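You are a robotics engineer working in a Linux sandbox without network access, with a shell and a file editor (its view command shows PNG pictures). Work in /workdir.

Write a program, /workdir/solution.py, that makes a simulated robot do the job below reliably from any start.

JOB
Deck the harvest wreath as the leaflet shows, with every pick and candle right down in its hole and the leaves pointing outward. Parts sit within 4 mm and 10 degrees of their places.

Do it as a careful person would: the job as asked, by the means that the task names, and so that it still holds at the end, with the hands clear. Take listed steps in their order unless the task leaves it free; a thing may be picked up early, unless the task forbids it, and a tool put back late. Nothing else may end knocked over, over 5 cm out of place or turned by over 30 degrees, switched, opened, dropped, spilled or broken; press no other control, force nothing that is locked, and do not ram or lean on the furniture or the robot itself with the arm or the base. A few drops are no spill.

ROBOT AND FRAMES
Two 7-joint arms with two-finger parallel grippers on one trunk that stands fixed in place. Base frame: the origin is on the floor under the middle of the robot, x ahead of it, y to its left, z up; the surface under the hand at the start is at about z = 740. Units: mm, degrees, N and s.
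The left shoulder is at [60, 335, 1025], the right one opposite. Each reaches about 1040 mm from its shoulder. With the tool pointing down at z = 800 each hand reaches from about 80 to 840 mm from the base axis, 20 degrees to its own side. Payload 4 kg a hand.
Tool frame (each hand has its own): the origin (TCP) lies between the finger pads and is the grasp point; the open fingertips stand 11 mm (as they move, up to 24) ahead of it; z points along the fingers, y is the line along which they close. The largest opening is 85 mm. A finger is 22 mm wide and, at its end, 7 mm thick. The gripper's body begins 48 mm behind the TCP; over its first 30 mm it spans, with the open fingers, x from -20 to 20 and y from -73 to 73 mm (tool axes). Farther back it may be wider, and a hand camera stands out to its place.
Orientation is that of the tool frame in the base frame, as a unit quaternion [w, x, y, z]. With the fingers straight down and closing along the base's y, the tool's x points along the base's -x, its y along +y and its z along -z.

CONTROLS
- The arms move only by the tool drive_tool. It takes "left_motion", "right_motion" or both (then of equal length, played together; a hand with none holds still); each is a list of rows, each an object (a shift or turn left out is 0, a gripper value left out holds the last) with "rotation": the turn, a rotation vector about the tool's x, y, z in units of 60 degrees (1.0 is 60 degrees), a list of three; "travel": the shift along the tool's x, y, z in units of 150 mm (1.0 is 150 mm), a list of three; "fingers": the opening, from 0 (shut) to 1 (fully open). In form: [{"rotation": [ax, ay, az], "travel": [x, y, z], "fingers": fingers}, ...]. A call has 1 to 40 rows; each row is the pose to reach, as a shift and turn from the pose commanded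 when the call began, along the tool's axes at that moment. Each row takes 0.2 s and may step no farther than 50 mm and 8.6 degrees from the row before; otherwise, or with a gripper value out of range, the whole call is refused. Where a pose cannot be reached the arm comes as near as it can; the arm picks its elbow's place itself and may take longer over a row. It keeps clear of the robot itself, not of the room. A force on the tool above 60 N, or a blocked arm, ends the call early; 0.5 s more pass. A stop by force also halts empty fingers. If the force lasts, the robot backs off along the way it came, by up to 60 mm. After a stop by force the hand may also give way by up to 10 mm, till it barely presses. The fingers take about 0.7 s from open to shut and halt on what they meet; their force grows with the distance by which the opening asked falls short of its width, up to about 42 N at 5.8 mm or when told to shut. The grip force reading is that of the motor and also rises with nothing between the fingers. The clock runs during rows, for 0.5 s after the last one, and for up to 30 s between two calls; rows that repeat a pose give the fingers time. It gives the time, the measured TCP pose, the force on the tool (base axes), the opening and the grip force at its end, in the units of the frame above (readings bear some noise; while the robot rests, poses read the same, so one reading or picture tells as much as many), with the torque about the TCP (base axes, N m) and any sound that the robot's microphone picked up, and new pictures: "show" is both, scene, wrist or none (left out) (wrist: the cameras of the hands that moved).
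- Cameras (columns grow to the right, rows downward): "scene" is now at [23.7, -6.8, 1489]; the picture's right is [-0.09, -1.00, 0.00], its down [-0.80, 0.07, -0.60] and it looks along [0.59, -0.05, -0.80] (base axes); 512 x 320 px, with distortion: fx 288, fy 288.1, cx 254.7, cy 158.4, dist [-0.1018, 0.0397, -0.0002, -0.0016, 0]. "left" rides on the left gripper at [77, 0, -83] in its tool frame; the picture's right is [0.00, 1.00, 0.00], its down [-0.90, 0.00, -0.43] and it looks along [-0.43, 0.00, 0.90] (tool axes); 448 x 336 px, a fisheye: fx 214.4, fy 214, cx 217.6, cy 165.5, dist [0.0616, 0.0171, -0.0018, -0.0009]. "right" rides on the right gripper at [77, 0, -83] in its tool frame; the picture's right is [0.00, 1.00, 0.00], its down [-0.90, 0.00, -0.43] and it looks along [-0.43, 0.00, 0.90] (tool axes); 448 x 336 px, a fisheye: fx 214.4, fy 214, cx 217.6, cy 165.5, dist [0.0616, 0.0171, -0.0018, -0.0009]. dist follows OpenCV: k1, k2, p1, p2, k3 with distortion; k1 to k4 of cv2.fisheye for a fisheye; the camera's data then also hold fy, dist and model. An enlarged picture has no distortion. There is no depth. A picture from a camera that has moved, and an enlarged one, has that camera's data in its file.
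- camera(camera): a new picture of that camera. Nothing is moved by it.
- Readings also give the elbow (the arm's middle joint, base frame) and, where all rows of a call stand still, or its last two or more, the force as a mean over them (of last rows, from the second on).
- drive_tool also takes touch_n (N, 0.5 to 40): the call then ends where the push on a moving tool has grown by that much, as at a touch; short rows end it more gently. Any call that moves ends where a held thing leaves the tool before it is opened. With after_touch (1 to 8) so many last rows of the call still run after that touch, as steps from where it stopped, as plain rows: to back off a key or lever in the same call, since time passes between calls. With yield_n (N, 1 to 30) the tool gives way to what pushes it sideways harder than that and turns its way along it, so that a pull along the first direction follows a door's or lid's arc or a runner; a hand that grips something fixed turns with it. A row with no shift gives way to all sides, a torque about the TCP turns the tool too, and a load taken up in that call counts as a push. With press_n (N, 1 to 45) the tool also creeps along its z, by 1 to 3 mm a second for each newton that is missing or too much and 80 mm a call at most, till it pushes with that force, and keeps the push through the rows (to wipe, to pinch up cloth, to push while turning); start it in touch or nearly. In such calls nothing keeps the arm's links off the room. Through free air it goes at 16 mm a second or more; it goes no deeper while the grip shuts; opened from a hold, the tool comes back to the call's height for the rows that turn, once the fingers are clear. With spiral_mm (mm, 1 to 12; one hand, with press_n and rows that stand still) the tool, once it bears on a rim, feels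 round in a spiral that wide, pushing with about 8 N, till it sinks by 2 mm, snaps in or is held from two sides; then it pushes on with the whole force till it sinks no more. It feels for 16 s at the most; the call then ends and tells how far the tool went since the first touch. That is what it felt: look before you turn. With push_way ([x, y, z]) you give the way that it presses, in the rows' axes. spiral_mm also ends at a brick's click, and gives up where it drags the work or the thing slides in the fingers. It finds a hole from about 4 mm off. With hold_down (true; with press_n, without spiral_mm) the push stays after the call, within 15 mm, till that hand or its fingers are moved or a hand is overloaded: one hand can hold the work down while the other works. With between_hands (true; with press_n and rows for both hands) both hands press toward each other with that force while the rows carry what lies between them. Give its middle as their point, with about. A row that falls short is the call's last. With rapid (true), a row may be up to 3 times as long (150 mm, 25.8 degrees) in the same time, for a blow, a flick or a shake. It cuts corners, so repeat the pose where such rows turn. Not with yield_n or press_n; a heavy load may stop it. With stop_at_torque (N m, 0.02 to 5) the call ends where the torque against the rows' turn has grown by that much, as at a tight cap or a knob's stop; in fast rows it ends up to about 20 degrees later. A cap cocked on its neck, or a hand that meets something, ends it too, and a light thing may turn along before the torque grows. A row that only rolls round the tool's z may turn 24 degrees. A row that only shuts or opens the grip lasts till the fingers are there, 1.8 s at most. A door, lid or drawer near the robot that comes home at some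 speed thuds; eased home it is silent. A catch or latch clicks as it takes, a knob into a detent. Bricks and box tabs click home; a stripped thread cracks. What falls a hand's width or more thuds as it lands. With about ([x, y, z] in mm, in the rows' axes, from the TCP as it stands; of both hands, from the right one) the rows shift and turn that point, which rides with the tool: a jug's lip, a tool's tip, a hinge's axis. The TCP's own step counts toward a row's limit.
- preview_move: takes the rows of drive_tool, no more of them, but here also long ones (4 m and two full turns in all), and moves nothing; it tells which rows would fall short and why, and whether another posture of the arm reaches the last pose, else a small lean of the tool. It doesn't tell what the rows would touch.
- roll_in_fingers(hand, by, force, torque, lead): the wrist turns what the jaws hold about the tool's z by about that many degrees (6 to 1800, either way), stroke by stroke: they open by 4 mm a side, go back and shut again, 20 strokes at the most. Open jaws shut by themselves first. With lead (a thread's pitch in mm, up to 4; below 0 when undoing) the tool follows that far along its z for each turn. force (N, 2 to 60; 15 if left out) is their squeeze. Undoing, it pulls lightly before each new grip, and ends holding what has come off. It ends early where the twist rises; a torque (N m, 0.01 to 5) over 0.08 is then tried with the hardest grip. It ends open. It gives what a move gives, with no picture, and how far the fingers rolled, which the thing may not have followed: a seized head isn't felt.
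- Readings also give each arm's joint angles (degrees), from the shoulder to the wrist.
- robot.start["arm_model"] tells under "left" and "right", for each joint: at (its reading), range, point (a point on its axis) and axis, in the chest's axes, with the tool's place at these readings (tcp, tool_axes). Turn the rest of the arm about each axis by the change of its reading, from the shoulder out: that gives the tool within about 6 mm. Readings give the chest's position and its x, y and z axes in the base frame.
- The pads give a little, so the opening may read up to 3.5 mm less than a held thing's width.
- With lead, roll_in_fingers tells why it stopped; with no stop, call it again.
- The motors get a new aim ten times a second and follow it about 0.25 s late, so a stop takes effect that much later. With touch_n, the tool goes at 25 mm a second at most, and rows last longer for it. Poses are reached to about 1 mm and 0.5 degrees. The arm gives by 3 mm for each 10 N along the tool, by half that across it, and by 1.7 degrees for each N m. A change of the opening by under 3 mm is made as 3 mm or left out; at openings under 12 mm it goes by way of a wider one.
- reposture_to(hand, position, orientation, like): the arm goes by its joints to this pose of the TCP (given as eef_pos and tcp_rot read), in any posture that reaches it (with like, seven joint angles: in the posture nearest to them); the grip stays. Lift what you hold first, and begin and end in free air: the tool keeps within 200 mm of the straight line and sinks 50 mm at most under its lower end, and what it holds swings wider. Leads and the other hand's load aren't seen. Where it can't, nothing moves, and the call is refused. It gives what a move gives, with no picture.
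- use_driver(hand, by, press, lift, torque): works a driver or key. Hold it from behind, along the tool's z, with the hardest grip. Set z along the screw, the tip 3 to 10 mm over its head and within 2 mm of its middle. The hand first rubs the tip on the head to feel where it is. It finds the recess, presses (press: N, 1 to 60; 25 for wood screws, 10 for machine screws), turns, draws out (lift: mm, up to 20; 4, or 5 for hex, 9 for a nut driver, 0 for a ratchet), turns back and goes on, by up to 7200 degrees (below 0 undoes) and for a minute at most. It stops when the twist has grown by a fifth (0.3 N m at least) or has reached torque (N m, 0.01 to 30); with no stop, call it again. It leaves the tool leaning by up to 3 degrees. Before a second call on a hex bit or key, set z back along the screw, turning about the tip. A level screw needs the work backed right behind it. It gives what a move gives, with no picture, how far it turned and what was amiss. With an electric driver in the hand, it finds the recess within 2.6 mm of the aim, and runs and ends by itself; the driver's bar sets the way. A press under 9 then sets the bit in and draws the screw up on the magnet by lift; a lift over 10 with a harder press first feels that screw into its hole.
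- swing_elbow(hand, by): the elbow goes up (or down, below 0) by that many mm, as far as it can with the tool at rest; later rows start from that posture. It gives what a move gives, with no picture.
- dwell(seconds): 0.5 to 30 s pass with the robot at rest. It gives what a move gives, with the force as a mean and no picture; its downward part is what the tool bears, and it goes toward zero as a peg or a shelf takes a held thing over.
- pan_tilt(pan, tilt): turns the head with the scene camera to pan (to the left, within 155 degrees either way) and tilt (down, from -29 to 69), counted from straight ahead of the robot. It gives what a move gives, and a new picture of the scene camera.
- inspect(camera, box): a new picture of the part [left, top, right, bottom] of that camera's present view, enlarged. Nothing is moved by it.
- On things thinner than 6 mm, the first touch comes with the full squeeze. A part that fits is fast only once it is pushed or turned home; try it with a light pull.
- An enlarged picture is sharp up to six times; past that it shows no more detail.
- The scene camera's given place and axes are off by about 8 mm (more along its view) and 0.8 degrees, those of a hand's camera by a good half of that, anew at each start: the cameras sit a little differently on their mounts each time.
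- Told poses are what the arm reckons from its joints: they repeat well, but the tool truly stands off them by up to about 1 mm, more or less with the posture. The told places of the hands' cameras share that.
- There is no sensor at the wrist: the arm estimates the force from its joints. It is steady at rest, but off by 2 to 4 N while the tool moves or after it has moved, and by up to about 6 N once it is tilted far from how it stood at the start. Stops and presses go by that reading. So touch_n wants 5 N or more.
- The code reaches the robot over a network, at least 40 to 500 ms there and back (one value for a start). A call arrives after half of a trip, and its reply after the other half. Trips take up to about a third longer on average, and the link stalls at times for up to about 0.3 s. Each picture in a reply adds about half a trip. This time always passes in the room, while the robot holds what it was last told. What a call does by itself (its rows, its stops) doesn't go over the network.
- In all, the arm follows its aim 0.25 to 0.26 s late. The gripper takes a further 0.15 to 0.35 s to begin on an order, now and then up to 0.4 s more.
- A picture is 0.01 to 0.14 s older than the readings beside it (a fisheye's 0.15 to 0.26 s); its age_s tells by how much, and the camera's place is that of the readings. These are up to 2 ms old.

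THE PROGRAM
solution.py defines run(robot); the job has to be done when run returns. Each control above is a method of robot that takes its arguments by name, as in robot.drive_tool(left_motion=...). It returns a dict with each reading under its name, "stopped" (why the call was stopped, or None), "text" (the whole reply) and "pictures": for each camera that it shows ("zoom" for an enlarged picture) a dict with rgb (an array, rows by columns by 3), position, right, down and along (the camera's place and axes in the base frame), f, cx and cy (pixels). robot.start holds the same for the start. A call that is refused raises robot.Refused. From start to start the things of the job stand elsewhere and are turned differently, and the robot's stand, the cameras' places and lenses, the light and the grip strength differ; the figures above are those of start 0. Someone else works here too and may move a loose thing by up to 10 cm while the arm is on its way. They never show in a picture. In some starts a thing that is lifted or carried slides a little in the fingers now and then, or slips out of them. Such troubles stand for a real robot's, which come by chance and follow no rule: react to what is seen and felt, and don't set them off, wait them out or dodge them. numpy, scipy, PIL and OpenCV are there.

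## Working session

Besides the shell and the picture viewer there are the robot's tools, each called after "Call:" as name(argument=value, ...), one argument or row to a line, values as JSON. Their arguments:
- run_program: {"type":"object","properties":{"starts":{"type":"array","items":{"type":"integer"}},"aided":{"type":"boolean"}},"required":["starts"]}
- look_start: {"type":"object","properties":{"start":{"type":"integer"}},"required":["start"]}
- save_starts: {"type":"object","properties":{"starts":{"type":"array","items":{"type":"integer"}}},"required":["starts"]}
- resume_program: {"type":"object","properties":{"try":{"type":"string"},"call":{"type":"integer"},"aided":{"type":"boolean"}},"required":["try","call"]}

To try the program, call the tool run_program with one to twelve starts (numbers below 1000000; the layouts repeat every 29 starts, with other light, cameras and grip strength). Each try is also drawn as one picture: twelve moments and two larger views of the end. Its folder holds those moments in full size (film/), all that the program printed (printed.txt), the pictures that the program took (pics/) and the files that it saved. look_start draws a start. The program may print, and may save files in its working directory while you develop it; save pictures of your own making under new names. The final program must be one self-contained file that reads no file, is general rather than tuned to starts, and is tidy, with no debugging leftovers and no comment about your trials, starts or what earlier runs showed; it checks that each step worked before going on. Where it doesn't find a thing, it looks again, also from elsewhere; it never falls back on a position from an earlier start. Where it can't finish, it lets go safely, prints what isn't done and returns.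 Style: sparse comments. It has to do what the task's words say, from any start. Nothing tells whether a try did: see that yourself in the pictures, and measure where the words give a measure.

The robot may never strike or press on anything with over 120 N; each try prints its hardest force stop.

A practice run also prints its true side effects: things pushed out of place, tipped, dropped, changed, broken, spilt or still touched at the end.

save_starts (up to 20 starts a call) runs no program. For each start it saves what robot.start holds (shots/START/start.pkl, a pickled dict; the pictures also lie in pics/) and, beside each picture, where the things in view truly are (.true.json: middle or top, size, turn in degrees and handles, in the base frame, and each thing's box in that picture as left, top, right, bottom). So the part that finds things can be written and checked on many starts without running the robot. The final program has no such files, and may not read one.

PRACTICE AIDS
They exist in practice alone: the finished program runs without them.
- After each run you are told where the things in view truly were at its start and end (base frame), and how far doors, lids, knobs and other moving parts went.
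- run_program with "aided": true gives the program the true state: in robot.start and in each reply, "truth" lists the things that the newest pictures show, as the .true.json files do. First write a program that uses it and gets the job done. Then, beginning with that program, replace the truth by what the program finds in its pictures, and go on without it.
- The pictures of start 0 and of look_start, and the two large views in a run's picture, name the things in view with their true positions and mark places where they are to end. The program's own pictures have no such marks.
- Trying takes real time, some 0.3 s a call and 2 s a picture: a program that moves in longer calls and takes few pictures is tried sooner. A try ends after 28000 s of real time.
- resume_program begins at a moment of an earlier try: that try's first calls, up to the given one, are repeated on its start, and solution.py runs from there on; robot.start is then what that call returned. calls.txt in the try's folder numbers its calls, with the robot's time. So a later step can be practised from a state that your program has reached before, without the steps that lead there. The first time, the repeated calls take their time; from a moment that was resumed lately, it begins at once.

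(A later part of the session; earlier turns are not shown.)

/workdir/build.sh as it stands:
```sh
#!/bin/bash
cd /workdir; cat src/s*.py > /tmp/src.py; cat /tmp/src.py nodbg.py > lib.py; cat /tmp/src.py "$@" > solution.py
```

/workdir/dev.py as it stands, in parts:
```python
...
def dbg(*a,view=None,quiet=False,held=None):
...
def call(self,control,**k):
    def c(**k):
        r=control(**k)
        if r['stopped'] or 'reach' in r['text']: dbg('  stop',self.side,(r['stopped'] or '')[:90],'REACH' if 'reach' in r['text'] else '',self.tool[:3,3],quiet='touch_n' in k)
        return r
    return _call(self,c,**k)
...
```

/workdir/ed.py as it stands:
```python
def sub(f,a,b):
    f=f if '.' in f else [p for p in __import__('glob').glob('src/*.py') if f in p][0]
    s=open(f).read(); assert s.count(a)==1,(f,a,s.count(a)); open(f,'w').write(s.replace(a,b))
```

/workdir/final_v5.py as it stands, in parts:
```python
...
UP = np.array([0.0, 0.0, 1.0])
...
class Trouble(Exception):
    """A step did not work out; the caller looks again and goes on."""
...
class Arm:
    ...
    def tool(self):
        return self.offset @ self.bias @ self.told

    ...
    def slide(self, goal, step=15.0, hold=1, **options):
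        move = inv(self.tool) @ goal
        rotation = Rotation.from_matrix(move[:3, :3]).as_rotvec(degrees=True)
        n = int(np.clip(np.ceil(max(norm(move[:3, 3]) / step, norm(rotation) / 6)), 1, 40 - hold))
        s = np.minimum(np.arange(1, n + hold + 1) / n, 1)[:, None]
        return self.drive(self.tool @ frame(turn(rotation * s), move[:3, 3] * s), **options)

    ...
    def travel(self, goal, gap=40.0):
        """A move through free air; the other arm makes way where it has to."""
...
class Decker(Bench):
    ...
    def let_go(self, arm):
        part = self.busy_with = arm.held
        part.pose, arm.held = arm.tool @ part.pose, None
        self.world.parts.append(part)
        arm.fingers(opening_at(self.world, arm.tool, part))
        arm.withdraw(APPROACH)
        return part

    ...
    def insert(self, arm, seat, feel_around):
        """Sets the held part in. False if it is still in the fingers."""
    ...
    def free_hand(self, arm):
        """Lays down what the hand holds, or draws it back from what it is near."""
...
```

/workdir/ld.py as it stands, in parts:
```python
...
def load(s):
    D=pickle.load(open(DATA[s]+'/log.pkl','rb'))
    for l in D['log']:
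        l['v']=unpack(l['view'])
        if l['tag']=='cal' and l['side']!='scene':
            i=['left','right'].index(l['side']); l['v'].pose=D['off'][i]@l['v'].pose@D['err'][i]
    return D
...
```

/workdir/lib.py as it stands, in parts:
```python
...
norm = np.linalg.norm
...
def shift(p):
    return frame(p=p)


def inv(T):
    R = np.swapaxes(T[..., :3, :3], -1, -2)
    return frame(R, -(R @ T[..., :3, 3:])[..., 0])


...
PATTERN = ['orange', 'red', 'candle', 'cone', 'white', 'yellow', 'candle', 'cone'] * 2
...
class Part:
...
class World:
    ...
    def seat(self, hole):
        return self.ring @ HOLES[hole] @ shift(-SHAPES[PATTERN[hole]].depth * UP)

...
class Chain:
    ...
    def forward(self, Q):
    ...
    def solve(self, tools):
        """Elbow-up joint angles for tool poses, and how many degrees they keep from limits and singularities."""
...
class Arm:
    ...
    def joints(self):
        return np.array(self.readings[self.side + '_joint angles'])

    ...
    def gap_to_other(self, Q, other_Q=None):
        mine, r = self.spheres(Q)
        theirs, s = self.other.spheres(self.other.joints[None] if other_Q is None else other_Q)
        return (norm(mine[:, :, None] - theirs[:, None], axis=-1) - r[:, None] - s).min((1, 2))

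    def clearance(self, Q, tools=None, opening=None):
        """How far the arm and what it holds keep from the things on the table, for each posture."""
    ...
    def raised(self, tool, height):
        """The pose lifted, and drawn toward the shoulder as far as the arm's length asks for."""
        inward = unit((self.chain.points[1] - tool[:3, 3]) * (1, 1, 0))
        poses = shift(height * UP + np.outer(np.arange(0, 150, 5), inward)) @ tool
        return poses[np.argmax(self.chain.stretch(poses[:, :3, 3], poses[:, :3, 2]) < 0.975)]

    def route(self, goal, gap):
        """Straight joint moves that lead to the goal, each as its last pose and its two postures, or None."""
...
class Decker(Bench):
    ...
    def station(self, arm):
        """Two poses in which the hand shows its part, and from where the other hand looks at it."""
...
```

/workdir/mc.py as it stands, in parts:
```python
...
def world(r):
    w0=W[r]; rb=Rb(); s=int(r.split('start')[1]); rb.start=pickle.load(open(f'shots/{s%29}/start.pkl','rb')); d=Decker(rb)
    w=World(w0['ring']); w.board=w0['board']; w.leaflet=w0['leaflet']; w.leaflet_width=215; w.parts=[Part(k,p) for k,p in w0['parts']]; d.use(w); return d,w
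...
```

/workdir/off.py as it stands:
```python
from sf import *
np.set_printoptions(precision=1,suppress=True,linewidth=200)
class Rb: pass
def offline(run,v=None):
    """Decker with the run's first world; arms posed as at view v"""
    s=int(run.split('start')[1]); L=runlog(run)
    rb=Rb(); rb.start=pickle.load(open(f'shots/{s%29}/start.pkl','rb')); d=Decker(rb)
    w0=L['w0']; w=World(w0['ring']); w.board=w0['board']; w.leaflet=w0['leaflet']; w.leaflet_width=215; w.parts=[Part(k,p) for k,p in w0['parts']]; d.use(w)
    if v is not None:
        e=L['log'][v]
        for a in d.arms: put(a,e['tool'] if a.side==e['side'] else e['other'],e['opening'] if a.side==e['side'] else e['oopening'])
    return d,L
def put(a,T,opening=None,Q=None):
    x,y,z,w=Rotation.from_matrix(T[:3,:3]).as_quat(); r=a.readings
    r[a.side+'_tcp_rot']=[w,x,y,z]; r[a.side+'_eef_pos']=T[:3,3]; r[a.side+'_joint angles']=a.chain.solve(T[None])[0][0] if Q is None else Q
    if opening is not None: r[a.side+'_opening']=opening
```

```bash
cd /workdir && ls runs | tr '\n' ' ' && ls runs/028_start136 && cat > t1006.py <<'EOF'
from off import *
d,L=offline('028_start136')
S=pickle.load(open('runs/032_start1006/state.pkl','rb'))
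for a in d.arms: a.readings.update(S)
w=d.world; print(w.ring[:3,3],[(p.kind,p.middle) for p in w.parts])
# seat pumpkins
for p in list(w.parts):
    if p.kind in('orange','white'): w.parts.remove(p)
for h in (4,12,8):
    p=Part(PATTERN[h],w.seat(h)); p.hole=h; w.parts.append(p); print(h,p.middle)
l,r=d.arms
T=r.tool; print(T)
r.held=Part('orange',inv(T)@shift((722,-1,873-26)))
print('clear',r.clearance(r.joints[None]),r.gap_to_other(r.joints[None]), r.chain.limits.T)
Q,room=r.chain.solve(T[None]); print(Q,room)
for name,goal in (('home',r.home),('station',d.station(r)[0][0])):
    print(name,r.route(goal,40))
    lifts = (0, 45, 100, 180)
    poses = np.array([r.raised(T, h) if h else T for T in (r.tool, goal) for h in lifts] + [r.home])
    Q,room=r.chain.solve(poses); print(np.c_[Q,room,poses[:,:3,3]]); Q[0]=r.joints
    for b in range(1,9):
        path=np.linspace(Q[0],Q[b],60); X=r.chain.forward(path)[0][:,:3,3]
        stray = norm(X[:, None] - np.linspace(X[0], X[-1], 20), axis=-1).min(1).max()
        print(b,round(stray),round(X[:,2].min()-min(X[0,2],X[-1,2])),r.gap_to_other(path).min().round(),r.clearance(path).min().round())
EOF
OMP_NUM_THREADS=1 python t1006.py
```

```text
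003_start0 004_start0 005_start0 006_start0 007_start0 008_start29 008_start30 009_start29 009_start33 010_start30 010_start31 010_start32 010_start34 010_start35 010_start37 010_start38 010_start39 010_start40 010_start51 010_start54 010_start56 011_start29 011_start38 012_start29 012_start38 012_start40 012_start51 013_start8 014_start59 014_start60 014_start61 014_start62 014_start63 014_start64 014_start65 014_start66 014_start67 014_start68 015_start60 016_start60 017_start69 017_start70 017_start71 017_start72 017_start73 017_start74 017_start75 017_start76 017_start77 017_start78 018_start79 018_start80 018_start81 018_start82 018_start83 018_start84 018_start85 018_start86 018_start87 019_start88 019_start89 019_start90 019_start91 028_start110 028_start136 028_start140 028_start171 028_start182 028_start194 028_start209 028_start217 028_start251 028_start90 029_start171 029_start88 029_start89 030_start182 031_start1000 031_start1001 031_start1002 031_start1003 031_start1004 031_start1005 031_start1006 031_start1007 031_start1008 031_start1009 032_start1006 calls.txt
dbg.txt
end.jpg
film
film.png
leaflet.jpg
log.pkl
pics
printed.txt
solution.py
[701.3 -23.5 775.5] [('orange', array([ 540.3, -276.1,  771.8])), ('orange', array([562.7, 131.4, 766.9])), ('white', array([ 675.1, -186.9,  779.9])), ('white', array([663.8, 166.2, 783. ])), ('cone', array([ 739.1, -213.3,  789.8])), ('cone', array([733. , 166.8, 789.8])), ('cone', array([803.2, 167.8, 788.9])), ('cone', array([ 808.8, -211.9,  789.3])), ('red', array([565.4, 222.5, 758. ])), ('red', array([ 594.6, -359.1,  754.2])), ('yellow', array([662. , 272. , 790.2])), ('yellow', array([ 671. , -319.9,  790.1])), ('candle', array([737.1, 252.1, 789.5])), ('candle', array([802. , 253.2, 789.7])), ('candle', array([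 746. , -297.8,  789.6])), ('candle', array([ 811. , -296.7,  789.5]))]
4 [ 703.  -125.5  789.4]
12 [699.6  78.5 789.4]
8 [599.3 -25.2 789.4]
[[  0.3  -0.3   0.9 707.9]
 [ -0.1  -1.   -0.2   3.3]
 [  0.9  -0.   -0.3 886. ]
 [  0.    0.    0.    1. ]]
clear [32.] [188.4] [[-175. -126. -175.    2. -175. -117. -175.]
 [ 175.  126.  175.  145.  175.  117.  175.]]
[[  29.7   64.7  -33.7   83.7  117.2   79.8 -134.8]] [32.2]
home [(array([[  -0.,    1.,    0.,  330.],
       [   1.,    0.,    0., -480.],
       [  -0.,    0.,   -1., 1180.],
       [   0.,    0.,    0.,    1.]]), array([[ 80.9,  77.8,  67.8,  86.3,  16.8,  13.3, -98.2],
       [-42.6,   0. , -13.2,  81.9,   0. ,  98. , 119.4]])), (array([[  -0.,    1.,    0.,  330.],
       [   1.,    0.,    0., -480.],
       [  -0.,    0.,   -1., 1080.],
       [   0.,    0.,    0.,    1.]]), array([[-42.6,   0. , -13.2,  81.9,   0. ,  98. , 119.4],
       [-42.7,   0.3, -13.3, 100. ,   0.1,  79.7, 119.3]]))]
[[  29.7   64.7  -33.7   83.7  117.2   79.8 -134.8   32.2  707.9    3.3  886. ]
 [  28.8   60.2  -35.4   83.9  114.6   79.4 -130.6   36.4  707.9    3.3  931. ]
 [  28.    55.1  -37.3   83.   111.2   78.8 -124.7   38.2  707.9    3.3  986. ]
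 [  27.2   48.5  -39.5   79.3  105.9   78.  -115.    39.   707.9    3.3 1066. ]
 [ -42.7    0.3  -13.3  100.     0.1   79.7  119.3   37.3  330.  -480.  1080. ]
 [ -42.5   -0.4  -13.    92.4   -0.1   88.   119.5   29.   330.  -480.  1125. ]
 [ -42.6    0.   -13.2   81.9    0.    98.   119.4   19.   330.  -480.  1180. ]
 [ -43.9    3.3  -16.1   63.5    1.   113.3  118.2    3.7  330.  -480.  1260. ]
 [ -42.7    0.3  -13.3  100.     0.1   79.7  119.3   37.3  330.  -480.  1080. ]]
1 207 -157 188.0 -50.0
2 190 -144 188.0 -47.0
3 161 -126 188.0 -30.0
4 225 -42 188.0 7.0
5 232 -32 188.0 14.0
6 239 -24 188.0 14.0
7 248 -19 188.0 15.0
8 225 -42 188.0 7.0
station None
[[  29.7   64.7  -33.7   83.7  117.2   79.8 -134.8   32.2  707.9    3.3  886. ]
 [  28.8   60.2  -35.4   83.9  114.6   79.4 -130.6   36.4  707.9    3.3  931. ]
 [  28.    55.1  -37.3   83.   111.2   78.8 -124.7   38.2  707.9    3.3  986. ]
 [  27.2   48.5  -39.5   79.3  105.9   78.  -115.    39.   707.9    3.3 1066. ]
 [  14.7   47.3  -43.5   79.8   33.7   66.1  -62.6   50.9  486.1    0.   879.5]
 [  14.4   44.5  -45.    76.1   31.4   72.   -60.7   45.   486.1    0.   924.5]
 [  14.6   41.7  -46.4   70.2   29.3   79.7  -58.5   37.3  486.1    0.   979.5]
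 [  16.5   39.2  -47.5   58.6   27.8   92.2  -55.6   24.8  486.1    0.  1059.5]
 [ -42.7    0.3  -13.3  100.     0.1   79.7  119.3   37.3  330.  -480.  1080. ]]
1 207 -157 188.0 -50.0
2 190 -144 188.0 -47.0
3 161 -126 188.0 -30.0
4 214 -194 188.0 -94.0
5 217 -185 188.0 -79.0
6 209 -167 188.0 -61.0
7 179 -141 188.0 -46.0
8 225 -42 188.0 7.0
```

```bash
cd /workdir && cat > solution.py <<'EOF'
def run(robot):
    for by in (150, 300, 300):
        r = robot.swing_elbow(hand='right', by=by)
        print(by, r['t'], r['stopped'], r['right_joint angles'], r['right_elbow'], r['right_eef_pos'], r['right_opening'])
        print(r['text'][:300])
EOF
grep -h reposture runs/0{14,17,18,19,28,29}_*/dbg.txt | awk '{print $(NF>0?1:1)}' | wc -l; grep -h 'reposture' runs/0{17,18,19,28,29}_*/dbg.txt | grep -v '^#' | head -20; grep -c 'no clear way' runs/0{17,18,19,28,29}_*/dbg.txt | grep -v ':0'
```

```text
455
runs/017_start69/dbg.txt:1
runs/018_start85/dbg.txt:2
```

Call:
resume_program(
  try="031_start1006",
  call=267,
)

```text
start 1006: the program ran to its end; ended at 594 s after 3 calls; force stops 0; side effects: wreath gourd is still touched; picture: runs/033_start1006/film.png
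truly, at the start (base frame, mm): vine wreath ring middle [702.0, -24.0, 762.0], turned -89.0 degrees; beeswax candle middle [738.0, 252.0, 792.0], turned -89.0 degrees; red leaf pick middle [569.0, 233.0, 754.0], turned 173.0 degrees; orange pumpkin pick middle [561.0, 133.0, 762.0], turned -66.0 degrees; pine cone pick middle [735.0, 167.0, 783.0], turned -89.0 degrees; beeswax candle middle [803.0, 253.0, 792.0], turned -89.0 degrees; yellow leaf pick middle [663.0, 268.0, 779.0], turned 1.0 degrees; white pumpkin pick middle [665.0, 166.0, 777.0], turned -89.0 degrees; pine cone pick middle [804.0, 168.0, 783.0], turned -89.0 degrees; beeswax candle middle [747.0, -298.0, 792.0], turned -89.0 degrees; red leaf pick middle [585.0, -359.0, 749.0], turned -86.0 degrees; orange pumpkin pick middle [541.0, -276.0, 766.0], turned 168.0 degrees; pine cone pick middle [740.0, -213.0, 783.0], turned -89.0 degrees; beeswax candle middle [812.0, -297.0, 792.0], turned -89.0 degrees; yellow leaf pick middle [672.0, -317.0, 779.0], turned -179.0 degrees; white pumpkin pick middle [676.0, -188.0, 775.0], turned -98.0 degrees
truly, at the end (base frame, mm): vine wreath ring middle [702.0, -24.0, 762.0], turned -89.0 degrees; beeswax candle middle [738.0, 252.0, 792.0], turned -89.0 degrees; red leaf pick middle [569.0, 233.0, 754.0], turned 173.0 degrees; orange pumpkin pick middle [722.0, -1.0, 873.0], turned 70.0 degrees; pine cone pick middle [734.0, 167.0, 783.0], turned -89.0 degrees; beeswax candle middle [803.0, 253.0, 792.0], turned -89.0 degrees; yellow leaf pick middle [663.0, 268.0, 779.0], turned 1.0 degrees; white pumpkin pick middle [701.0, 79.0, 783.0], turned -118.0 degrees; pine cone pick middle [804.0, 168.0, 783.0], turned -89.0 degrees; beeswax candle middle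 [747.0, -298.0, 792.0], turned -89.0 degrees; red leaf pick middle [585.0, -359.0, 749.0], turned -86.0 degrees; orange pumpkin pick middle [600.0, -25.0, 783.0], turned -103.0 degrees; pine cone pick middle [740.0, -213.0, 783.0], turned -89.0 degrees; beeswax candle middle [812.0, -297.0, 792.0], turned -89.0 degrees; yellow leaf pick middle [672.0, -317.0, 779.0], turned -179.0 degrees; white pumpkin pick middle [704.0, -126.0, 783.0], turned -125.0 degrees
150 591.1 None [50.6, 58.7, 4.9, 84.9, 97.8, 54.8, -143.0] [291.7, -54.9, 1242.9] [708.0, 2.5, 886.3] 37.2
t: 591.1
left_eef_pos: [330.3, 479.7, 1079.4]
left_tcp_rot: [-0.002, 0.708, 0.706, 0.002]
left_contact_force: [0.9, -0.8, -1.0]
left_ft_torque: [0.11, 0.12, -0.08]
left_opening: 0.0
left_grasp_force: 14.4
left_joint angles: [-19.6, -0.4, 9.4, 100.8, 0.3, 79.5, -60.9]
left_elbow: [57.1, 335.1, 1446.0
300 592.2 None [50.7, 58.7, 4.9, 84.8, 97.7, 54.7, -143.0] [291.7, -54.9, 1242.9] [707.9, 2.8, 886.1] 37.2
t: 592.2
left_eef_pos: [330.3, 479.7, 1079.4]
left_tcp_rot: [-0.002, 0.708, 0.706, 0.002]
left_contact_force: [0.9, -0.9, -1.0]
left_ft_torque: [0.12, 0.12, -0.08]
left_opening: 0.0
left_grasp_force: 13.9
left_joint angles: [-19.6, -0.4, 9.4, 100.8, 0.3, 79.5, -60.9]
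left_elbow: [57.1, 335.1, 1446.0
300 593.4 None [50.7, 58.7, 4.9, 84.8, 97.7, 54.7, -143.0] [291.7, -54.9, 1242.9] [707.9, 2.8, 886.2] 37.2
t: 593.4
left_eef_pos: [330.3, 479.7, 1079.4]
left_tcp_rot: [-0.002, 0.708, 0.706, 0.002]
left_contact_force: [0.9, -0.8, -1.1]
left_ft_torque: [0.11, 0.12, -0.07]
left_opening: 0.0
left_grasp_force: 14.6
left_joint angles: [-19.6, -0.4, 9.4, 100.8, 0.3, 79.5, -60.9]
left_elbow: [57.1, 335.1, 1446.0
```

```bash
cd /workdir && cp final_v5.py solution.py && cat ed.py && cat > /tmp/e.py <<'EOF'
import sys; sys.path.insert(0,'/workdir')
from ed import sub
sub('s4',"""            if arrived:
                return
            raise Trouble(f'the {self.side} arm fell short')
""","""            if not arrived:
                raise Trouble(f'the {self.side} arm fell short')
            return self.lift_elbow(elbows[-1, 2] - elbows[0, 2])
""")
sub('s4',"""    def fingers(self, opening):
""","""    def lift_elbow(self, height):
        if height > 20:
            dbg('  elbow', self.side, height, self.joints.round())
            self.call(self.robot.swing_elbow, hand=self.side, by=float(height))

    def rise(self):
        \"\"\"Lifts the elbow, and the hand too if nothing is in its way.\"\"\"
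        heights = np.linspace(0, np.clip(self.home[2, 3] - self.tool[2, 3], 0, 180), 16)
        tools = np.array([self.raised(self.tool, height) for height in heights])
        room = self.clearance(self.joints[None], tools)
        dbg('  rise', self.side, self.tool[:3, 3], self.joints.round(), room[0], room.min())
        self.lift_elbow(300)
        if room.min() > min(room[0] - 2.5, 12):
            self.slide(tools[-1], step=20.0)

    def fingers(self, opening):
""")
sub('s4',"""            legs = self.route(goal, gap)
        self.dead_ends.append((goal, 120))
""","""            legs = self.route(goal, gap)
        if legs is None:
            dbg('  no route', self.side, goal[:3, 3], goal[:3, 2], self.chain.solve(goal[None]), self.clearance(self.chain.solve(goal[None])[0]))
            self.rise()
            legs = self.route(goal, gap)
        self.dead_ends.append((goal, 120))
""")
sub('s7',"""    def finish(self):
        for arm in self.arms:
            try:
                self.free_hand(arm)
                arm.travel(arm.home)
            except Trouble as trouble:
                print(f'The {arm.side} arm stays where it is, as {trouble}.')
""","""    def retire(self, arm):
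        \"\"\"Empties the hand and takes it out of the way. As a last resort, a part is set down where it is.\"\"\"
        for attempt in range(4):
            try:
                if arm.held and attempt > 1:
                    arm.slide(shift((self.world.table - arm.tool[2, 3]) * UP) @ arm.tool, touch_n=6)
                    self.let_go(arm)
                self.free_hand(arm)
                return arm.travel(arm.home)
            except Trouble as trouble:
                print(f'The {arm.side} arm is not back yet, as {trouble}.')

    def finish(self):
        for arm in self.arms:
            self.retire(arm)
""")
EOF
python /tmp/e.py && ./build.sh dev.py && cat sm.py show.sh | head -80
```

```text
def sub(f,a,b):
    f=f if '.' in f else [p for p in __import__('glob').glob('src/*.py') if f in p][0]
    s=open(f).read(); assert s.count(a)==1,(f,a,s.count(a)); open(f,'w').write(s.replace(a,b))
# compact summary of runs: sm.py 014 [-v]
import sys,glob,pickle,re,numpy as np
PAT=['orange','red','beeswax','pine','white','yellow','beeswax','pine']*2
Z=dict(orange=783,white=783,red=785,yellow=785,pine=789,beeswax=797)
def judge(things):
    seen={}
    for t in things: seen[(t['name'],tuple(np.round(np.array(t['centre'])/3)))]=t
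    T=list(seen.values()); r=[t for t in T if 'ring' in t['name']][0]
    yaw=(r['yaw']+45)%90-45; bad=[]; yaws=[]; worst=0; skipped=0
    for h,k in enumerate(PAT):
        a=yaw-22.5*h; leaf=k in('red','yellow'); rad=120.5 if leaf else 102
        p=np.array(r['centre'][:2])+rad*np.array([np.cos(np.radians(a)),np.sin(np.radians(a))])
        c=[t for t in T if t['name'].startswith(k)]
        t=min(c,key=lambda t:np.linalg.norm(t['centre'][:2]-p)); e=np.linalg.norm(t['centre'][:2]-p); dz=t['centre'][2]-Z[k]
        ye=(t['yaw']+90-a+180)%360-180 if leaf else 0
        if leaf: yaws.append('%d/%d'%(round(ye),t['tilt']))
        worst=max(worst,abs(dz))
        if k=='pine' and e>60 and len(c)==3 and not skipped: skipped=1; continue
        if e>4 or abs(dz)>2.5 or np.hypot(ye,t['tilt'])>9.5: bad.append(f'{k}{h}:e{e:.0f} dz{dz:.0f} yaw{ye:.0f} t{t["tilt"]}')
    return ('OK ' if not bad else 'BAD '+';'.join(bad))+' leaves '+' '.join(yaws)+' dz %d ring %s'%(worst,r['centre'][:2])
for d in sorted(glob.glob(f'runs/{sys.argv[1]}*'),key=lambda d:int(d.split('start')[1])):
    try: L=open(d+'/dbg.txt').read().splitlines()
    except: print(d,'no dbg'); continue
    n=lambda s:sum(s in l for l in L); s=int(d.split('start')[1])
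    try: fin=pickle.load(open(d+'/log.pkl','rb'))['final']; j=judge([t for f in fin for t in f])
    except Exception as e: j='?'
    print(f'{s}(L{s%29}) t{L[-1].split()[0]} pick{n("PICK")} rest{n("lay down")} meas{n(" measure")} miss{sum(" insert" in l and l[0]!="#" for l in L)} reseat{n("RESEAT")} trouble{n("TROUBLE")} lost{n("ring lost")} |',j,'|',open(d+'/printed.txt').read().strip().splitlines()[-1][:60])
    if '-v' in sys.argv:
        for l in L:
            if l[0]!='#' and re.search(r'TROUBLE|RESEAT| insert|  stop|ring at|rims|reposture| own| seat',l): print('    ',re.sub(r' +',' ',re.sub(r' c *\d+ ',' ',l))[:130])
show () 
{ 
    awk -v a=$2 -v b=$3 '{t=$1; sub("#","",t); if (t=="") t=$2; if (t+0>=a && t+0<=b) print}' runs/$1/dbg.txt | sed 's/  */ /g' | cut -c1-${4:-170}
}
```

Call:
run_program(
  starts=[1006,1002,1004,1009],
  aided=true,
)

```text
start 1006: the program ran to its end; ended at 1357 s after 656 calls; force stops 0; side effects: none; picture: runs/034_start1006/film.png
truly, at the start (base frame, mm): vine wreath ring middle [702.0, -24.0, 762.0], turned -89.0 degrees; beeswax candle middle [738.0, 252.0, 792.0], turned -89.0 degrees; red leaf pick middle [569.0, 233.0, 754.0], turned 173.0 degrees; orange pumpkin pick middle [561.0, 133.0, 762.0], turned -66.0 degrees; pine cone pick middle [735.0, 167.0, 783.0], turned -89.0 degrees; beeswax candle middle [803.0, 253.0, 792.0], turned -89.0 degrees; yellow leaf pick middle [663.0, 268.0, 779.0], turned 1.0 degrees; white pumpkin pick middle [665.0, 166.0, 777.0], turned -89.0 degrees; pine cone pick middle [804.0, 168.0, 783.0], turned -89.0 degrees; beeswax candle middle [747.0, -298.0, 792.0], turned -89.0 degrees; red leaf pick middle [585.0, -359.0, 749.0], turned -86.0 degrees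; orange pumpkin pick middle [541.0, -276.0, 766.0], turned 168.0 degrees; pine cone pick middle [740.0, -213.0, 783.0], turned -89.0 degrees; beeswax candle middle [812.0, -297.0, 792.0], turned -89.0 degrees; yellow leaf pick middle [672.0, -317.0, 779.0], turned -179.0 degrees; white pumpkin pick middle [676.0, -188.0, 775.0], turned -98.0 degrees
truly, at the end (base frame, mm): vine wreath ring middle [703.0, -24.0, 762.0], turned -89.0 degrees; beeswax candle middle [629.0, 47.0, 797.0], turned -167.0 degrees; red leaf pick middle [590.0, 21.0, 784.0], turned 69.0 degrees; orange pumpkin pick middle [600.0, -26.0, 783.0], turned -105.0 degrees; pine cone pick middle [662.0, 70.0, 789.0], turned -43.0 degrees; beeswax candle middle [774.0, 49.0, 797.0], turned -96.0 degrees; yellow leaf pick middle [748.0, 88.0, 784.0], turned -24.0 degrees; white pumpkin pick middle [701.0, 78.0, 783.0], turned -52.0 degrees; pine cone pick middle [796.0, 16.0, 789.0], turned -123.0 degrees; beeswax candle middle [632.0, -97.0, 797.0], turned -118.0 degrees; red leaf pick middle [815.0, -67.0, 784.0], turned -109.0 degrees; orange pumpkin pick middle [805.0, -22.0, 783.0], turned 80.0 degrees; pine cone pick middle [609.0, -64.0, 789.0], turned -25.0 degrees; beeswax candle middle [776.0, -95.0, 797.0], turned -54.0 degrees; yellow leaf pick middle [658.0, -136.0, 784.0], turned 158.0 degrees; white pumpkin pick middle [705.0, -126.0, 783.0], turned -122.0 degrees
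Trying again, as the white pumpkin slipped.
Trying again, as the white pumpkin slipped.
Trying again, as the white pumpkin slipped.
The wreath is decked.

start 1002: the program ran to its end; ended at 1009 s after 509 calls; force stops 0; side effects: none; picture: runs/034_start1002/film.png
truly, at the start (base frame, mm): vine wreath ring middle [605.0, -15.0, 762.0], turned -90.0 degrees; beeswax candle middle [645.0, 260.0, 792.0], turned -90.0 degrees; red leaf pick middle [457.0, 273.0, 758.0], turned -85.0 degrees; orange pumpkin pick middle [442.0, 205.0, 766.0], turned 157.0 degrees; pine cone pick middle [640.0, 175.0, 783.0], turned -90.0 degrees; beeswax candle middle [710.0, 260.0, 792.0], turned -90.0 degrees; yellow leaf pick middle [567.0, 314.0, 750.0], turned 21.0 degrees; white pumpkin pick middle [570.0, 201.0, 775.0], turned 47.0 degrees; pine cone pick middle [710.0, 175.0, 783.0], turned -90.0 degrees; beeswax candle middle [645.0, -290.0, 792.0], turned -90.0 degrees; red leaf pick middle [431.0, -290.0, 745.0], turned -32.0 degrees; orange pumpkin pick middle [404.0, -216.0, 766.0], turned -132.0 degrees; pine cone pick middle [640.0, -205.0, 783.0], turned -90.0 degrees; beeswax candle middle [710.0, -290.0, 792.0], turned -90.0 degrees; yellow leaf pick middle [488.0, -372.0, 748.0], turned 58.0 degrees; white pumpkin pick middle [548.0, -271.0, 777.0], turned -136.0 degrees
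truly, at the end (base frame, mm): vine wreath ring middle [605.0, -15.0, 762.0], turned -90.0 degrees; beeswax candle middle [533.0, 57.0, 797.0], turned -67.0 degrees; red leaf pick middle [493.0, 31.0, 784.0], turned 69.0 degrees; orange pumpkin pick middle [503.0, -15.0, 783.0], turned -84.0 degrees; pine cone pick middle [566.0, 79.0, 789.0], turned 38.0 degrees; beeswax candle middle [677.0, 57.0, 797.0], turned -163.0 degrees; yellow leaf pick middle [558.0, -126.0, 784.0], turned 156.0 degrees; white pumpkin pick middle [604.0, 87.0, 783.0], turned 136.0 degrees; pine cone pick middle [700.0, 25.0, 789.0], turned -92.0 degrees; beeswax candle middle [533.0, -87.0, 797.0], turned -136.0 degrees; red leaf pick middle [717.0, -60.0, 784.0], turned -111.0 degrees; orange pumpkin pick middle [707.0, -14.0, 783.0], turned -77.0 degrees; pine cone pick middle [511.0, -54.0, 789.0], turned -23.0 degrees; beeswax candle middle [677.0, -87.0, 797.0], turned -99.0 degrees; yellow leaf pick middle [652.0, 96.0, 785.0], turned -25.0 degrees; white pumpkin pick middle [606.0, -117.0, 783.0], turned -177.0 degrees
Trying again, as the red leaf has moved.
The wreath is decked.

start 1004: the program ran to its end; ended at 1136 s after 600 calls; force stops 0; side effects: none; picture: runs/034_start1004/film.png
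truly, at the start (base frame, mm): vine wreath ring middle [663.0, 69.0, 762.0], turned -91.0 degrees; beeswax candle middle [708.0, 344.0, 792.0], turned -91.0 degrees; red leaf pick middle [514.0, 350.0, 749.0], turned -43.0 degrees; orange pumpkin pick middle [567.0, 303.0, 764.0], turned 6.0 degrees; pine cone pick middle [701.0, 259.0, 783.0], turned -91.0 degrees; beeswax candle middle [773.0, 343.0, 792.0], turned -91.0 degrees; yellow leaf pick middle [633.0, 363.0, 779.0], turned -1.0 degrees; white pumpkin pick middle [631.0, 260.0, 777.0], turned -91.0 degrees; pine cone pick middle [771.0, 258.0, 783.0], turned -91.0 degrees; beeswax candle middle [698.0, -206.0, 792.0], turned -91.0 degrees; red leaf pick middle [471.0, -290.0, 745.0], turned 102.0 degrees; orange pumpkin pick middle [484.0, -120.0, 766.0], turned -1.0 degrees; pine cone pick middle [695.0, -121.0, 783.0], turned -91.0 degrees; beeswax candle middle [763.0, -207.0, 792.0], turned -91.0 degrees; yellow leaf pick middle [623.0, -223.0, 779.0], turned 179.0 degrees; white pumpkin pick middle [602.0, -93.0, 775.0], turned 2.0 degrees
truly, at the end (base frame, mm): vine wreath ring middle [663.0, 69.0, 762.0], turned -91.0 degrees; beeswax candle middle [592.0, 142.0, 797.0], turned -118.0 degrees; red leaf pick middle [553.0, 119.0, 785.0], turned 64.0 degrees; orange pumpkin pick middle [766.0, 68.0, 783.0], turned -121.0 degrees; pine cone pick middle [568.0, 32.0, 789.0], turned -147.0 degrees; beeswax candle middle [590.0, -2.0, 797.0], turned -110.0 degrees; yellow leaf pick middle [710.0, 180.0, 785.0], turned -21.0 degrees; white pumpkin pick middle [665.0, 172.0, 783.0], turned -61.0 degrees; pine cone pick middle [626.0, 165.0, 789.0], turned -50.0 degrees; beeswax candle middle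 [737.0, 140.0, 797.0], turned -33.0 degrees; red leaf pick middle [772.0, 22.0, 785.0], turned -113.0 degrees; orange pumpkin pick middle [561.0, 71.0, 783.0], turned -176.0 degrees; pine cone pick middle [701.0, -25.0, 789.0], turned -40.0 degrees; beeswax candle middle [734.0, -4.0, 797.0], turned -75.0 degrees; yellow leaf pick middle [614.0, -41.0, 784.0], turned 153.0 degrees; white pumpkin pick middle [662.0, -33.0, 783.0], turned -86.0 degrees
Trying again, as the orange pumpkin slipped.
The wreath is decked.

start 1009: the program ran to its end; ended at 1088 s after 613 calls; force stops 0; side effects: none; picture: runs/034_start1009/film.png
truly, at the start (base frame, mm): vine wreath ring middle [672.0, -32.0, 762.0], turned 179.0 degrees; beeswax candle middle [695.0, 260.0, 792.0], turned -90.0 degrees; red leaf pick middle [456.0, 290.0, 745.0], turned 36.0 degrees; orange pumpkin pick middle [560.0, 194.0, 777.0], turned 173.0 degrees; pine cone pick middle [690.0, 175.0, 783.0], turned -90.0 degrees; beeswax candle middle [760.0, 260.0, 792.0], turned -90.0 degrees; yellow leaf pick middle [620.0, 278.0, 779.0], turned 0.0 degrees; white pumpkin pick middle [620.0, 175.0, 777.0], turned -90.0 degrees; pine cone pick middle [760.0, 175.0, 783.0], turned -90.0 degrees; beeswax candle middle [695.0, -290.0, 792.0], turned -90.0 degrees; red leaf pick middle [525.0, -347.0, 749.0], turned 17.0 degrees; orange pumpkin pick middle [521.0, -230.0, 775.0], turned -51.0 degrees; pine cone pick middle [690.0, -205.0, 783.0], turned -90.0 degrees; beeswax candle middle [760.0, -290.0, 792.0], turned -90.0 degrees; yellow leaf pick middle [635.0, -392.0, 745.0], turned -118.0 degrees; white pumpkin pick middle [620.0, -205.0, 777.0], turned -90.0 degrees
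truly, at the end (base frame, mm): vine wreath ring middle [672.0, -32.0, 762.0], turned 179.0 degrees; beeswax candle middle [602.0, 42.0, 797.0], turned -113.0 degrees; red leaf pick middle [783.0, -81.0, 784.0], turned -114.0 degrees; orange pumpkin pick middle [570.0, -30.0, 783.0], turned 89.0 degrees; pine cone pick middle [636.0, 64.0, 789.0], turned 25.0 degrees; beeswax candle middle [746.0, 39.0, 797.0], turned -94.0 degrees; yellow leaf pick middle [721.0, 79.0, 785.0], turned -24.0 degrees; white pumpkin pick middle [674.0, 71.0, 783.0], turned -116.0 degrees; pine cone pick middle [767.0, 5.0, 789.0], turned -126.0 degrees; beeswax candle middle [598.0, -101.0, 797.0], turned -28.0 degrees; red leaf pick middle [561.0, 16.0, 784.0], turned 68.0 degrees; orange pumpkin pick middle [774.0, -34.0, 783.0], turned 171.0 degrees; pine cone pick middle [577.0, -69.0, 789.0], turned -26.0 degrees; beeswax candle middle [743.0, -105.0, 797.0], turned -81.0 degrees; yellow leaf pick middle [624.0, -142.0, 784.0], turned 157.0 degrees; white pumpkin pick middle [670.0, -134.0, 783.0], turned -119.0 degrees
Trying again, as the orange pumpkin slipped.
Trying again, as the orange pumpkin slipped.
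The wreath is decked.
```

View /workdir/runs/031_start1000/film.png

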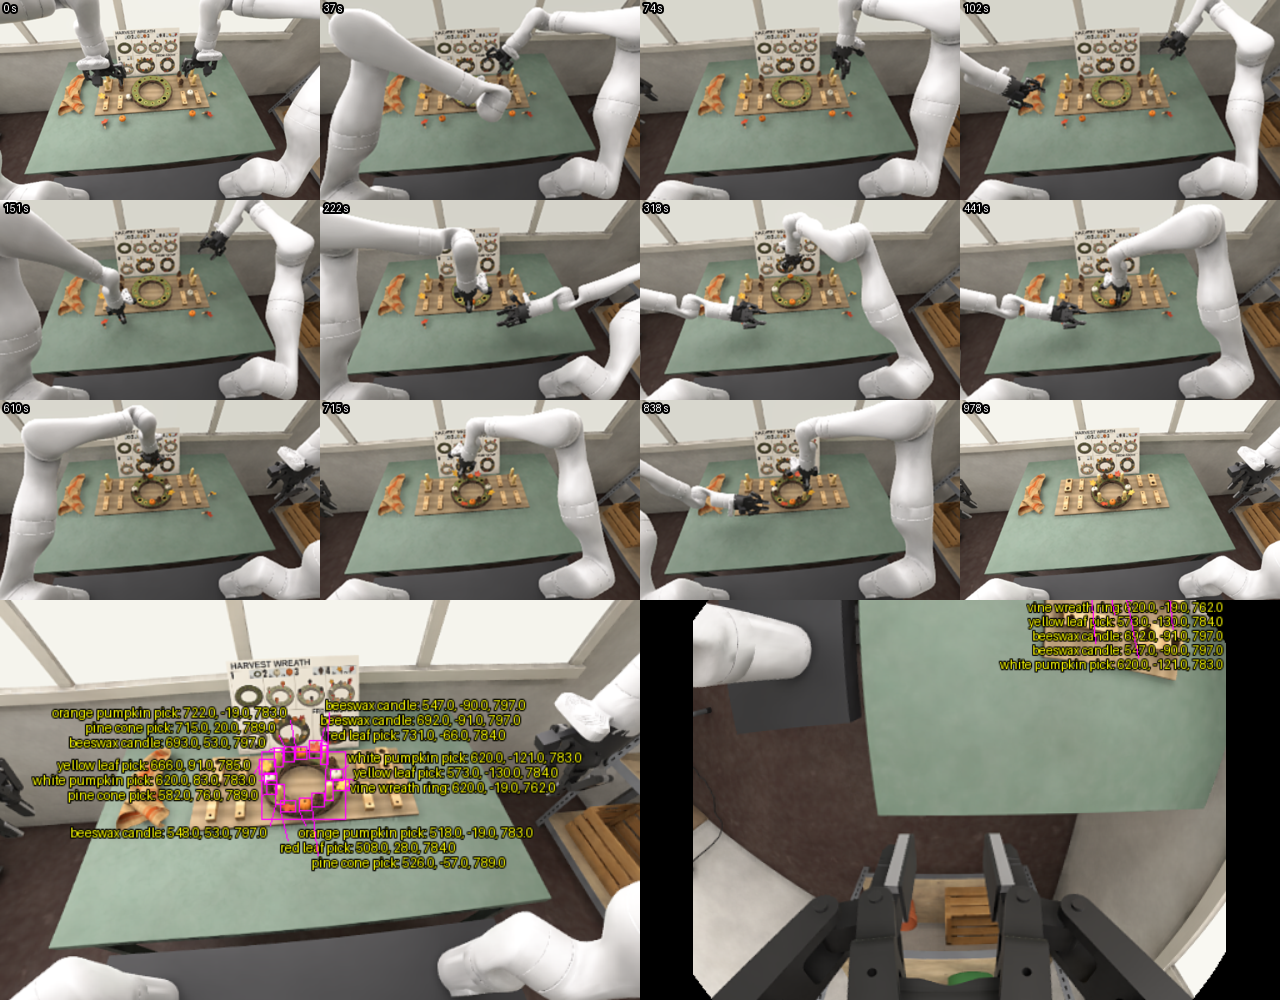

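```bash
cd /workdir && python sm.py 034 -v; grep -h -E 'elbow|rise|no route' runs/034_*/dbg.txt | cut -c1-200
```

```text
1002(L16) t1006 pick17 rest0 meas4 miss0 reseat0 trouble1 lost0 | OK  leaves 2/5 -2/5 2/5 -2/3 dz 1 ring [605.0, -15.0] | The wreath is decked.
      607 v71 f37 TROUBLE the red leaf has moved
1004(L18) t1133 pick18 rest1 meas6 miss1 reseat0 trouble2 lost0 | OK  leaves 0/0 -4/5 -2/4 2/4 dz 1 ring [663.0, 69.0] | The wreath is decked.
      361 v44 f19 stop right REACH [382.65 114.22 797.9 ]
      363 v44 f19 stop right REACH [382.85 114.12 798. ]
      366 v44 f19 TROUBLE the right arm has no clear way
      409 v46 f20 stop left stopped in row 6 (left hand): the held thing left the tool; the commanded pose is now the [444.25 80.98 793
      411 v46 f20 TROUBLE the orange pumpkin slipped
      748 v88 f43 own 0.22 0.20 0.50 [0.2 0.12 0.06]
      780 v92 f46 rims [1 2] [1 2] 1.90
      804 v95 f48 rims [ 2 9 10 13 14] [ 1 2 6 9 10 13 14] 2.15
      840 v101 f50 own 0.41 0.16 0.54 [ 0.01 -0.16 0.13]
      880 v106 f54 insert 13 2.53 [0.47 0. ] [-4.3 0.9 13.2]
1006(L20) t1352 pick21 rest3 meas4 miss1 reseat0 trouble3 lost0 | OK  leaves 2/5 0/5 0/5 -2/5 dz 1 ring [703.0, -24.0] | The wreath is decked.
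      345 v39 f16 stop right stopped in row 4 (right hand): the held thing left the tool; the commanded pose is now the [488.64 0.9 924
      347 v39 f16 TROUBLE the white pumpkin slipped
      349 v39 f16 TROUBLE the white pumpkin slipped
      447 v50 f20 rims [ 1 2 3 15] [1 3] 3.20
      456 v51 f21 stop right REACH [ 604.84 -122. 891.02]
      482 v51 f21 insert 4 10.34 [3.85 0.05] [ 3.8 -1.6 17.1]
      489 v52 f22 stop right REACH [ 625.64 -121.7 822.42]
      500 v53 f22 rims [ 1 2 3 5 6 7 9 10 11 13 14 15] [ 1 2 3 4 5 6 7 9 10 11 13 14 15] 2.37
      617 v64 f24 stop right stopped in row 14 (right hand): the held thing left the tool; the commanded pose is now th [496.94 -27. 83
      621 v64 f24 TROUBLE the white pumpkin slipped
      699 v75 f28 rims [1 2 3 4 5 6 7] [1 2 3 4 5 6 7 9] 1.67
1009(L23) t1086 pick19 rest2 meas6 miss1 reseat0 trouble2 lost0 | OK  leaves 0/5 0/5 2/5 0/4 dz 1 ring [672.0, -32.0] | The wreath is decked.
      240 v32 f10 stop right stopped in row 16 (right hand): the held thing left the tool; the commanded pose is now th [ 519.88 -234.6
      244 v32 f10 TROUBLE the orange pumpkin slipped
      248 v32 f10 TROUBLE the orange pumpkin slipped
      468 v59 f23 rims [ 1 2 3 5 6 7 9 10 11 13 14 15] [ 1 2 3 5 6 7 9 10 11 13 14 15] 1.64
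      526 v69 f31 own 0.55 0.21 0.10 [-0.11 0.09 -0.14]
      725 v92 f46 rims [] [ 2 14] 1.84
      730 v93 f47 insert 1 15.30 [0.43 0.66] [ 0.8 -1.2 2.2]
      805 v101 f53 rims [5] [5 6 9] 2.24
  241 c 14 v27 f6   elbow left 95.04 [-20.  62. -73.  83.  59.  78.  48.]
  361 c 19 v44 f19   no route right [ 330. -480. 1080.] [ 0.  0. -1.] (array([[-42.62,   0.31, -13.37,  99.95,   0.08,  79.75, 119.23]]), array([37.25])) [32.]
  361 c 19 v44 f19   rise right [382.65 114.22 797.9 ] [  99.   74.   36.   70.   25.   70. -124.] 32.00 32.00
  361 c 19 v44 f19   elbow right 300 [  99.   74.   36.   70.   25.   70. -124.]
  898 c 37 v107 f55   elbow left 129.98 [-45.  80. -80.  65.  41.  96. 105.]
  440 c 20 v49 f20   elbow right 200.36 [ 90.  79.  86. 130.  24. -37. -95.]
  456 c 21 v51 f21   no route right [ 691.78 -124.55  833.88] [ 0.94 -0.03 -0.34] (array([[   9.81,   64.66,  -32.52,  112.66,  146.73,   79.53, -149.41]]), array([17.59])) [15.48]
  456 c 21 v51 f21   rise right [ 604.84 -122.    891.02] [ 72.  56.  44. 129. -31. -44. -26.] 32.00 32.00
  456 c 21 v51 f21   elbow right 300 [ 72.  56.  44. 129. -31. -44. -26.]
  472 c 21 v51 f21   elbow right 247.30 [  79.   98.   83.  115.   18.  -38. -110.]
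  489 c 21 v52 f22   no route right [601.81 -94.09 952.45] [ 0.46  0.35 -0.82] (array([[ -8.54,  30.42, -37.91, 103.71,  26.77,  18.54, -72.52]]), array([10.54])) [32.]
  489 c 21 v52 f22   rise right [ 625.64 -121.7   822.42] [ 62.  64.  33. 123. -35. -53. -26.] 12.66 12.66
  489 c 21 v52 f22   elbow right 300 [ 62.  64.  33. 123. -35. -53. -26.]
 1099 c 38 v115 f52   elbow right 145.96 [-34.  80. -77.  96.  39.  47.  60.]
```

```bash
cd /workdir && source show.sh; show 034_start1004 325 415 230; echo; show 034_start1006 400 510 230; awk '$2>=340 && $2<=375' runs/034_start1004/calls.txt | tr '\n' ';'
```

```text
 361 c 19 v44 f19 no route right [ 330. -480. 1080.] [ 0. 0. -1.] (array([[-42.62, 0.31, -13.37, 99.95, 0.08, 79.75, 119.23]]), array([37.25])) [32.]
 361 c 19 v44 f19 rise right [382.65 114.22 797.9 ] [ 99. 74. 36. 70. 25. 70. -124.] 32.00 32.00
 361 c 19 v44 f19 elbow right 300 [ 99. 74. 36. 70. 25. 70. -124.]
 361 c 19 v44 f19 stop right REACH [382.65 114.22 797.9 ]
 363 c 19 v44 f19 stop right REACH [382.85 114.12 798. ]
 366 c 19 v44 f19 TROUBLE the right arm has no clear way
 385 c 19 v45 f19 add True orange [446.17 74.29 758.4 ] 60.82 1.00 1329.26
 385 c 20 v45 f19 PICK orange [446.17 74.29 758.4 ] 60.82 left 11.95 [11.07] direct
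# 401 c 20 v46 f20 confirm orange 0.99 [-0.07 -0. -0.08] 0.12
# 408 c 20 v46 f20 grip 36.80 [-1.3 0.3 1.1] [ 0.16 -0.4 0.37]
 409 c 20 v46 f20 stop left stopped in row 6 (left hand): the held thing left the tool; the commanded pose is now the [444.25 80.98 793.88]
 411 c 20 v46 f20 TROUBLE the orange pumpkin slipped

# 402 c 20 v46 f17 confirm white 0.91 [ 0.38 0.6 -0.24] 0.43
# 409 c 20 v46 f17 grip 36.00 [1.1 2.1 1. ] [ 0.6 0.38 -0.4 ]
 429 c 20 v49 f17 measure [0.83 0.95 0.74] [-1.05 -1.89 0.83] 3.28
 440 c 20 v49 f20 elbow right 200.36 [ 90. 79. 86. 130. 24. -37. -95.]
 447 c 20 v50 f20 rims [ 1 2 3 15] [1 3] 3.20
# 447 c 20 v51 f21 own 0.86 0.70 2.12 [0.5 0.94 0.42]
 456 c 21 v51 f21 no route right [ 691.78 -124.55 833.88] [ 0.94 -0.03 -0.34] (array([[ 9.81, 64.66, -32.52, 112.66, 146.73, 79.53, -149.41]]), array([17.59])) [15.48]
 456 c 21 v51 f21 rise right [ 604.84 -122. 891.02] [ 72. 56. 44. 129. -31. -44. -26.] 32.00 32.00
 456 c 21 v51 f21 elbow right 300 [ 72. 56. 44. 129. -31. -44. -26.]
 456 c 21 v51 f21 stop right REACH [ 604.84 -122. 891.02]
 472 c 21 v51 f21 elbow right 247.30 [ 79. 98. 83. 115. 18. -38. -110.]
# 478 c 21 v51 f21 stop right stopped in row 7 (right hand): the force on the tool changed by as much as was asked; the [ 691.34 -123.8 821.92]
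 480 c 21 v51 f21 firm 4 14.14
 482 c 21 v51 f21 insert 4 10.34 [3.85 0.05] [ 3.8 -1.6 17.1]
 489 c 21 v52 f22 confirm white 0.09 [0.98 1.15 0.47] 0.78
 489 c 21 v52 f22 no route right [601.81 -94.09 952.45] [ 0.46 0.35 -0.82] (array([[ -8.54, 30.42, -37.91, 103.71, 26.77, 18.54, -72.52]]), array([10.54])) [32.]
 489 c 21 v52 f22 rise right [ 625.64 -121.7 822.42] [ 62. 64. 33. 123. -35. -53. -26.] 12.66 12.66
 489 c 21 v52 f22 elbow right 300 [ 62. 64. 33. 123. -35. -53. -26.]
 489 c 21 v52 f22 stop right REACH [ 625.64 -121.7 822.42]
 500 c 21 v53 f22 rims [ 1 2 3 5 6 7 9 10 11 13 14 15] [ 1 2 3 4 5 6 7 9 10 11 13 14 15] 2.37
172 341.3 s drive_tool;173 343.4 s drive_tool;174 345.7 s drive_tool;175 349.3 s drive_tool;176 352.8 s drive_tool;177 354.0 s dwell;178 354.2 s inspect;179 358.4 s drive_tool;180 359.9 s drive_tool;181 361.1 s dwell;182 361.3 s inspect;183 363.2 s swing_elbow;184 365.5 s drive_tool;185 367.1 s drive_tool;186 372.0 s drive_tool;
```

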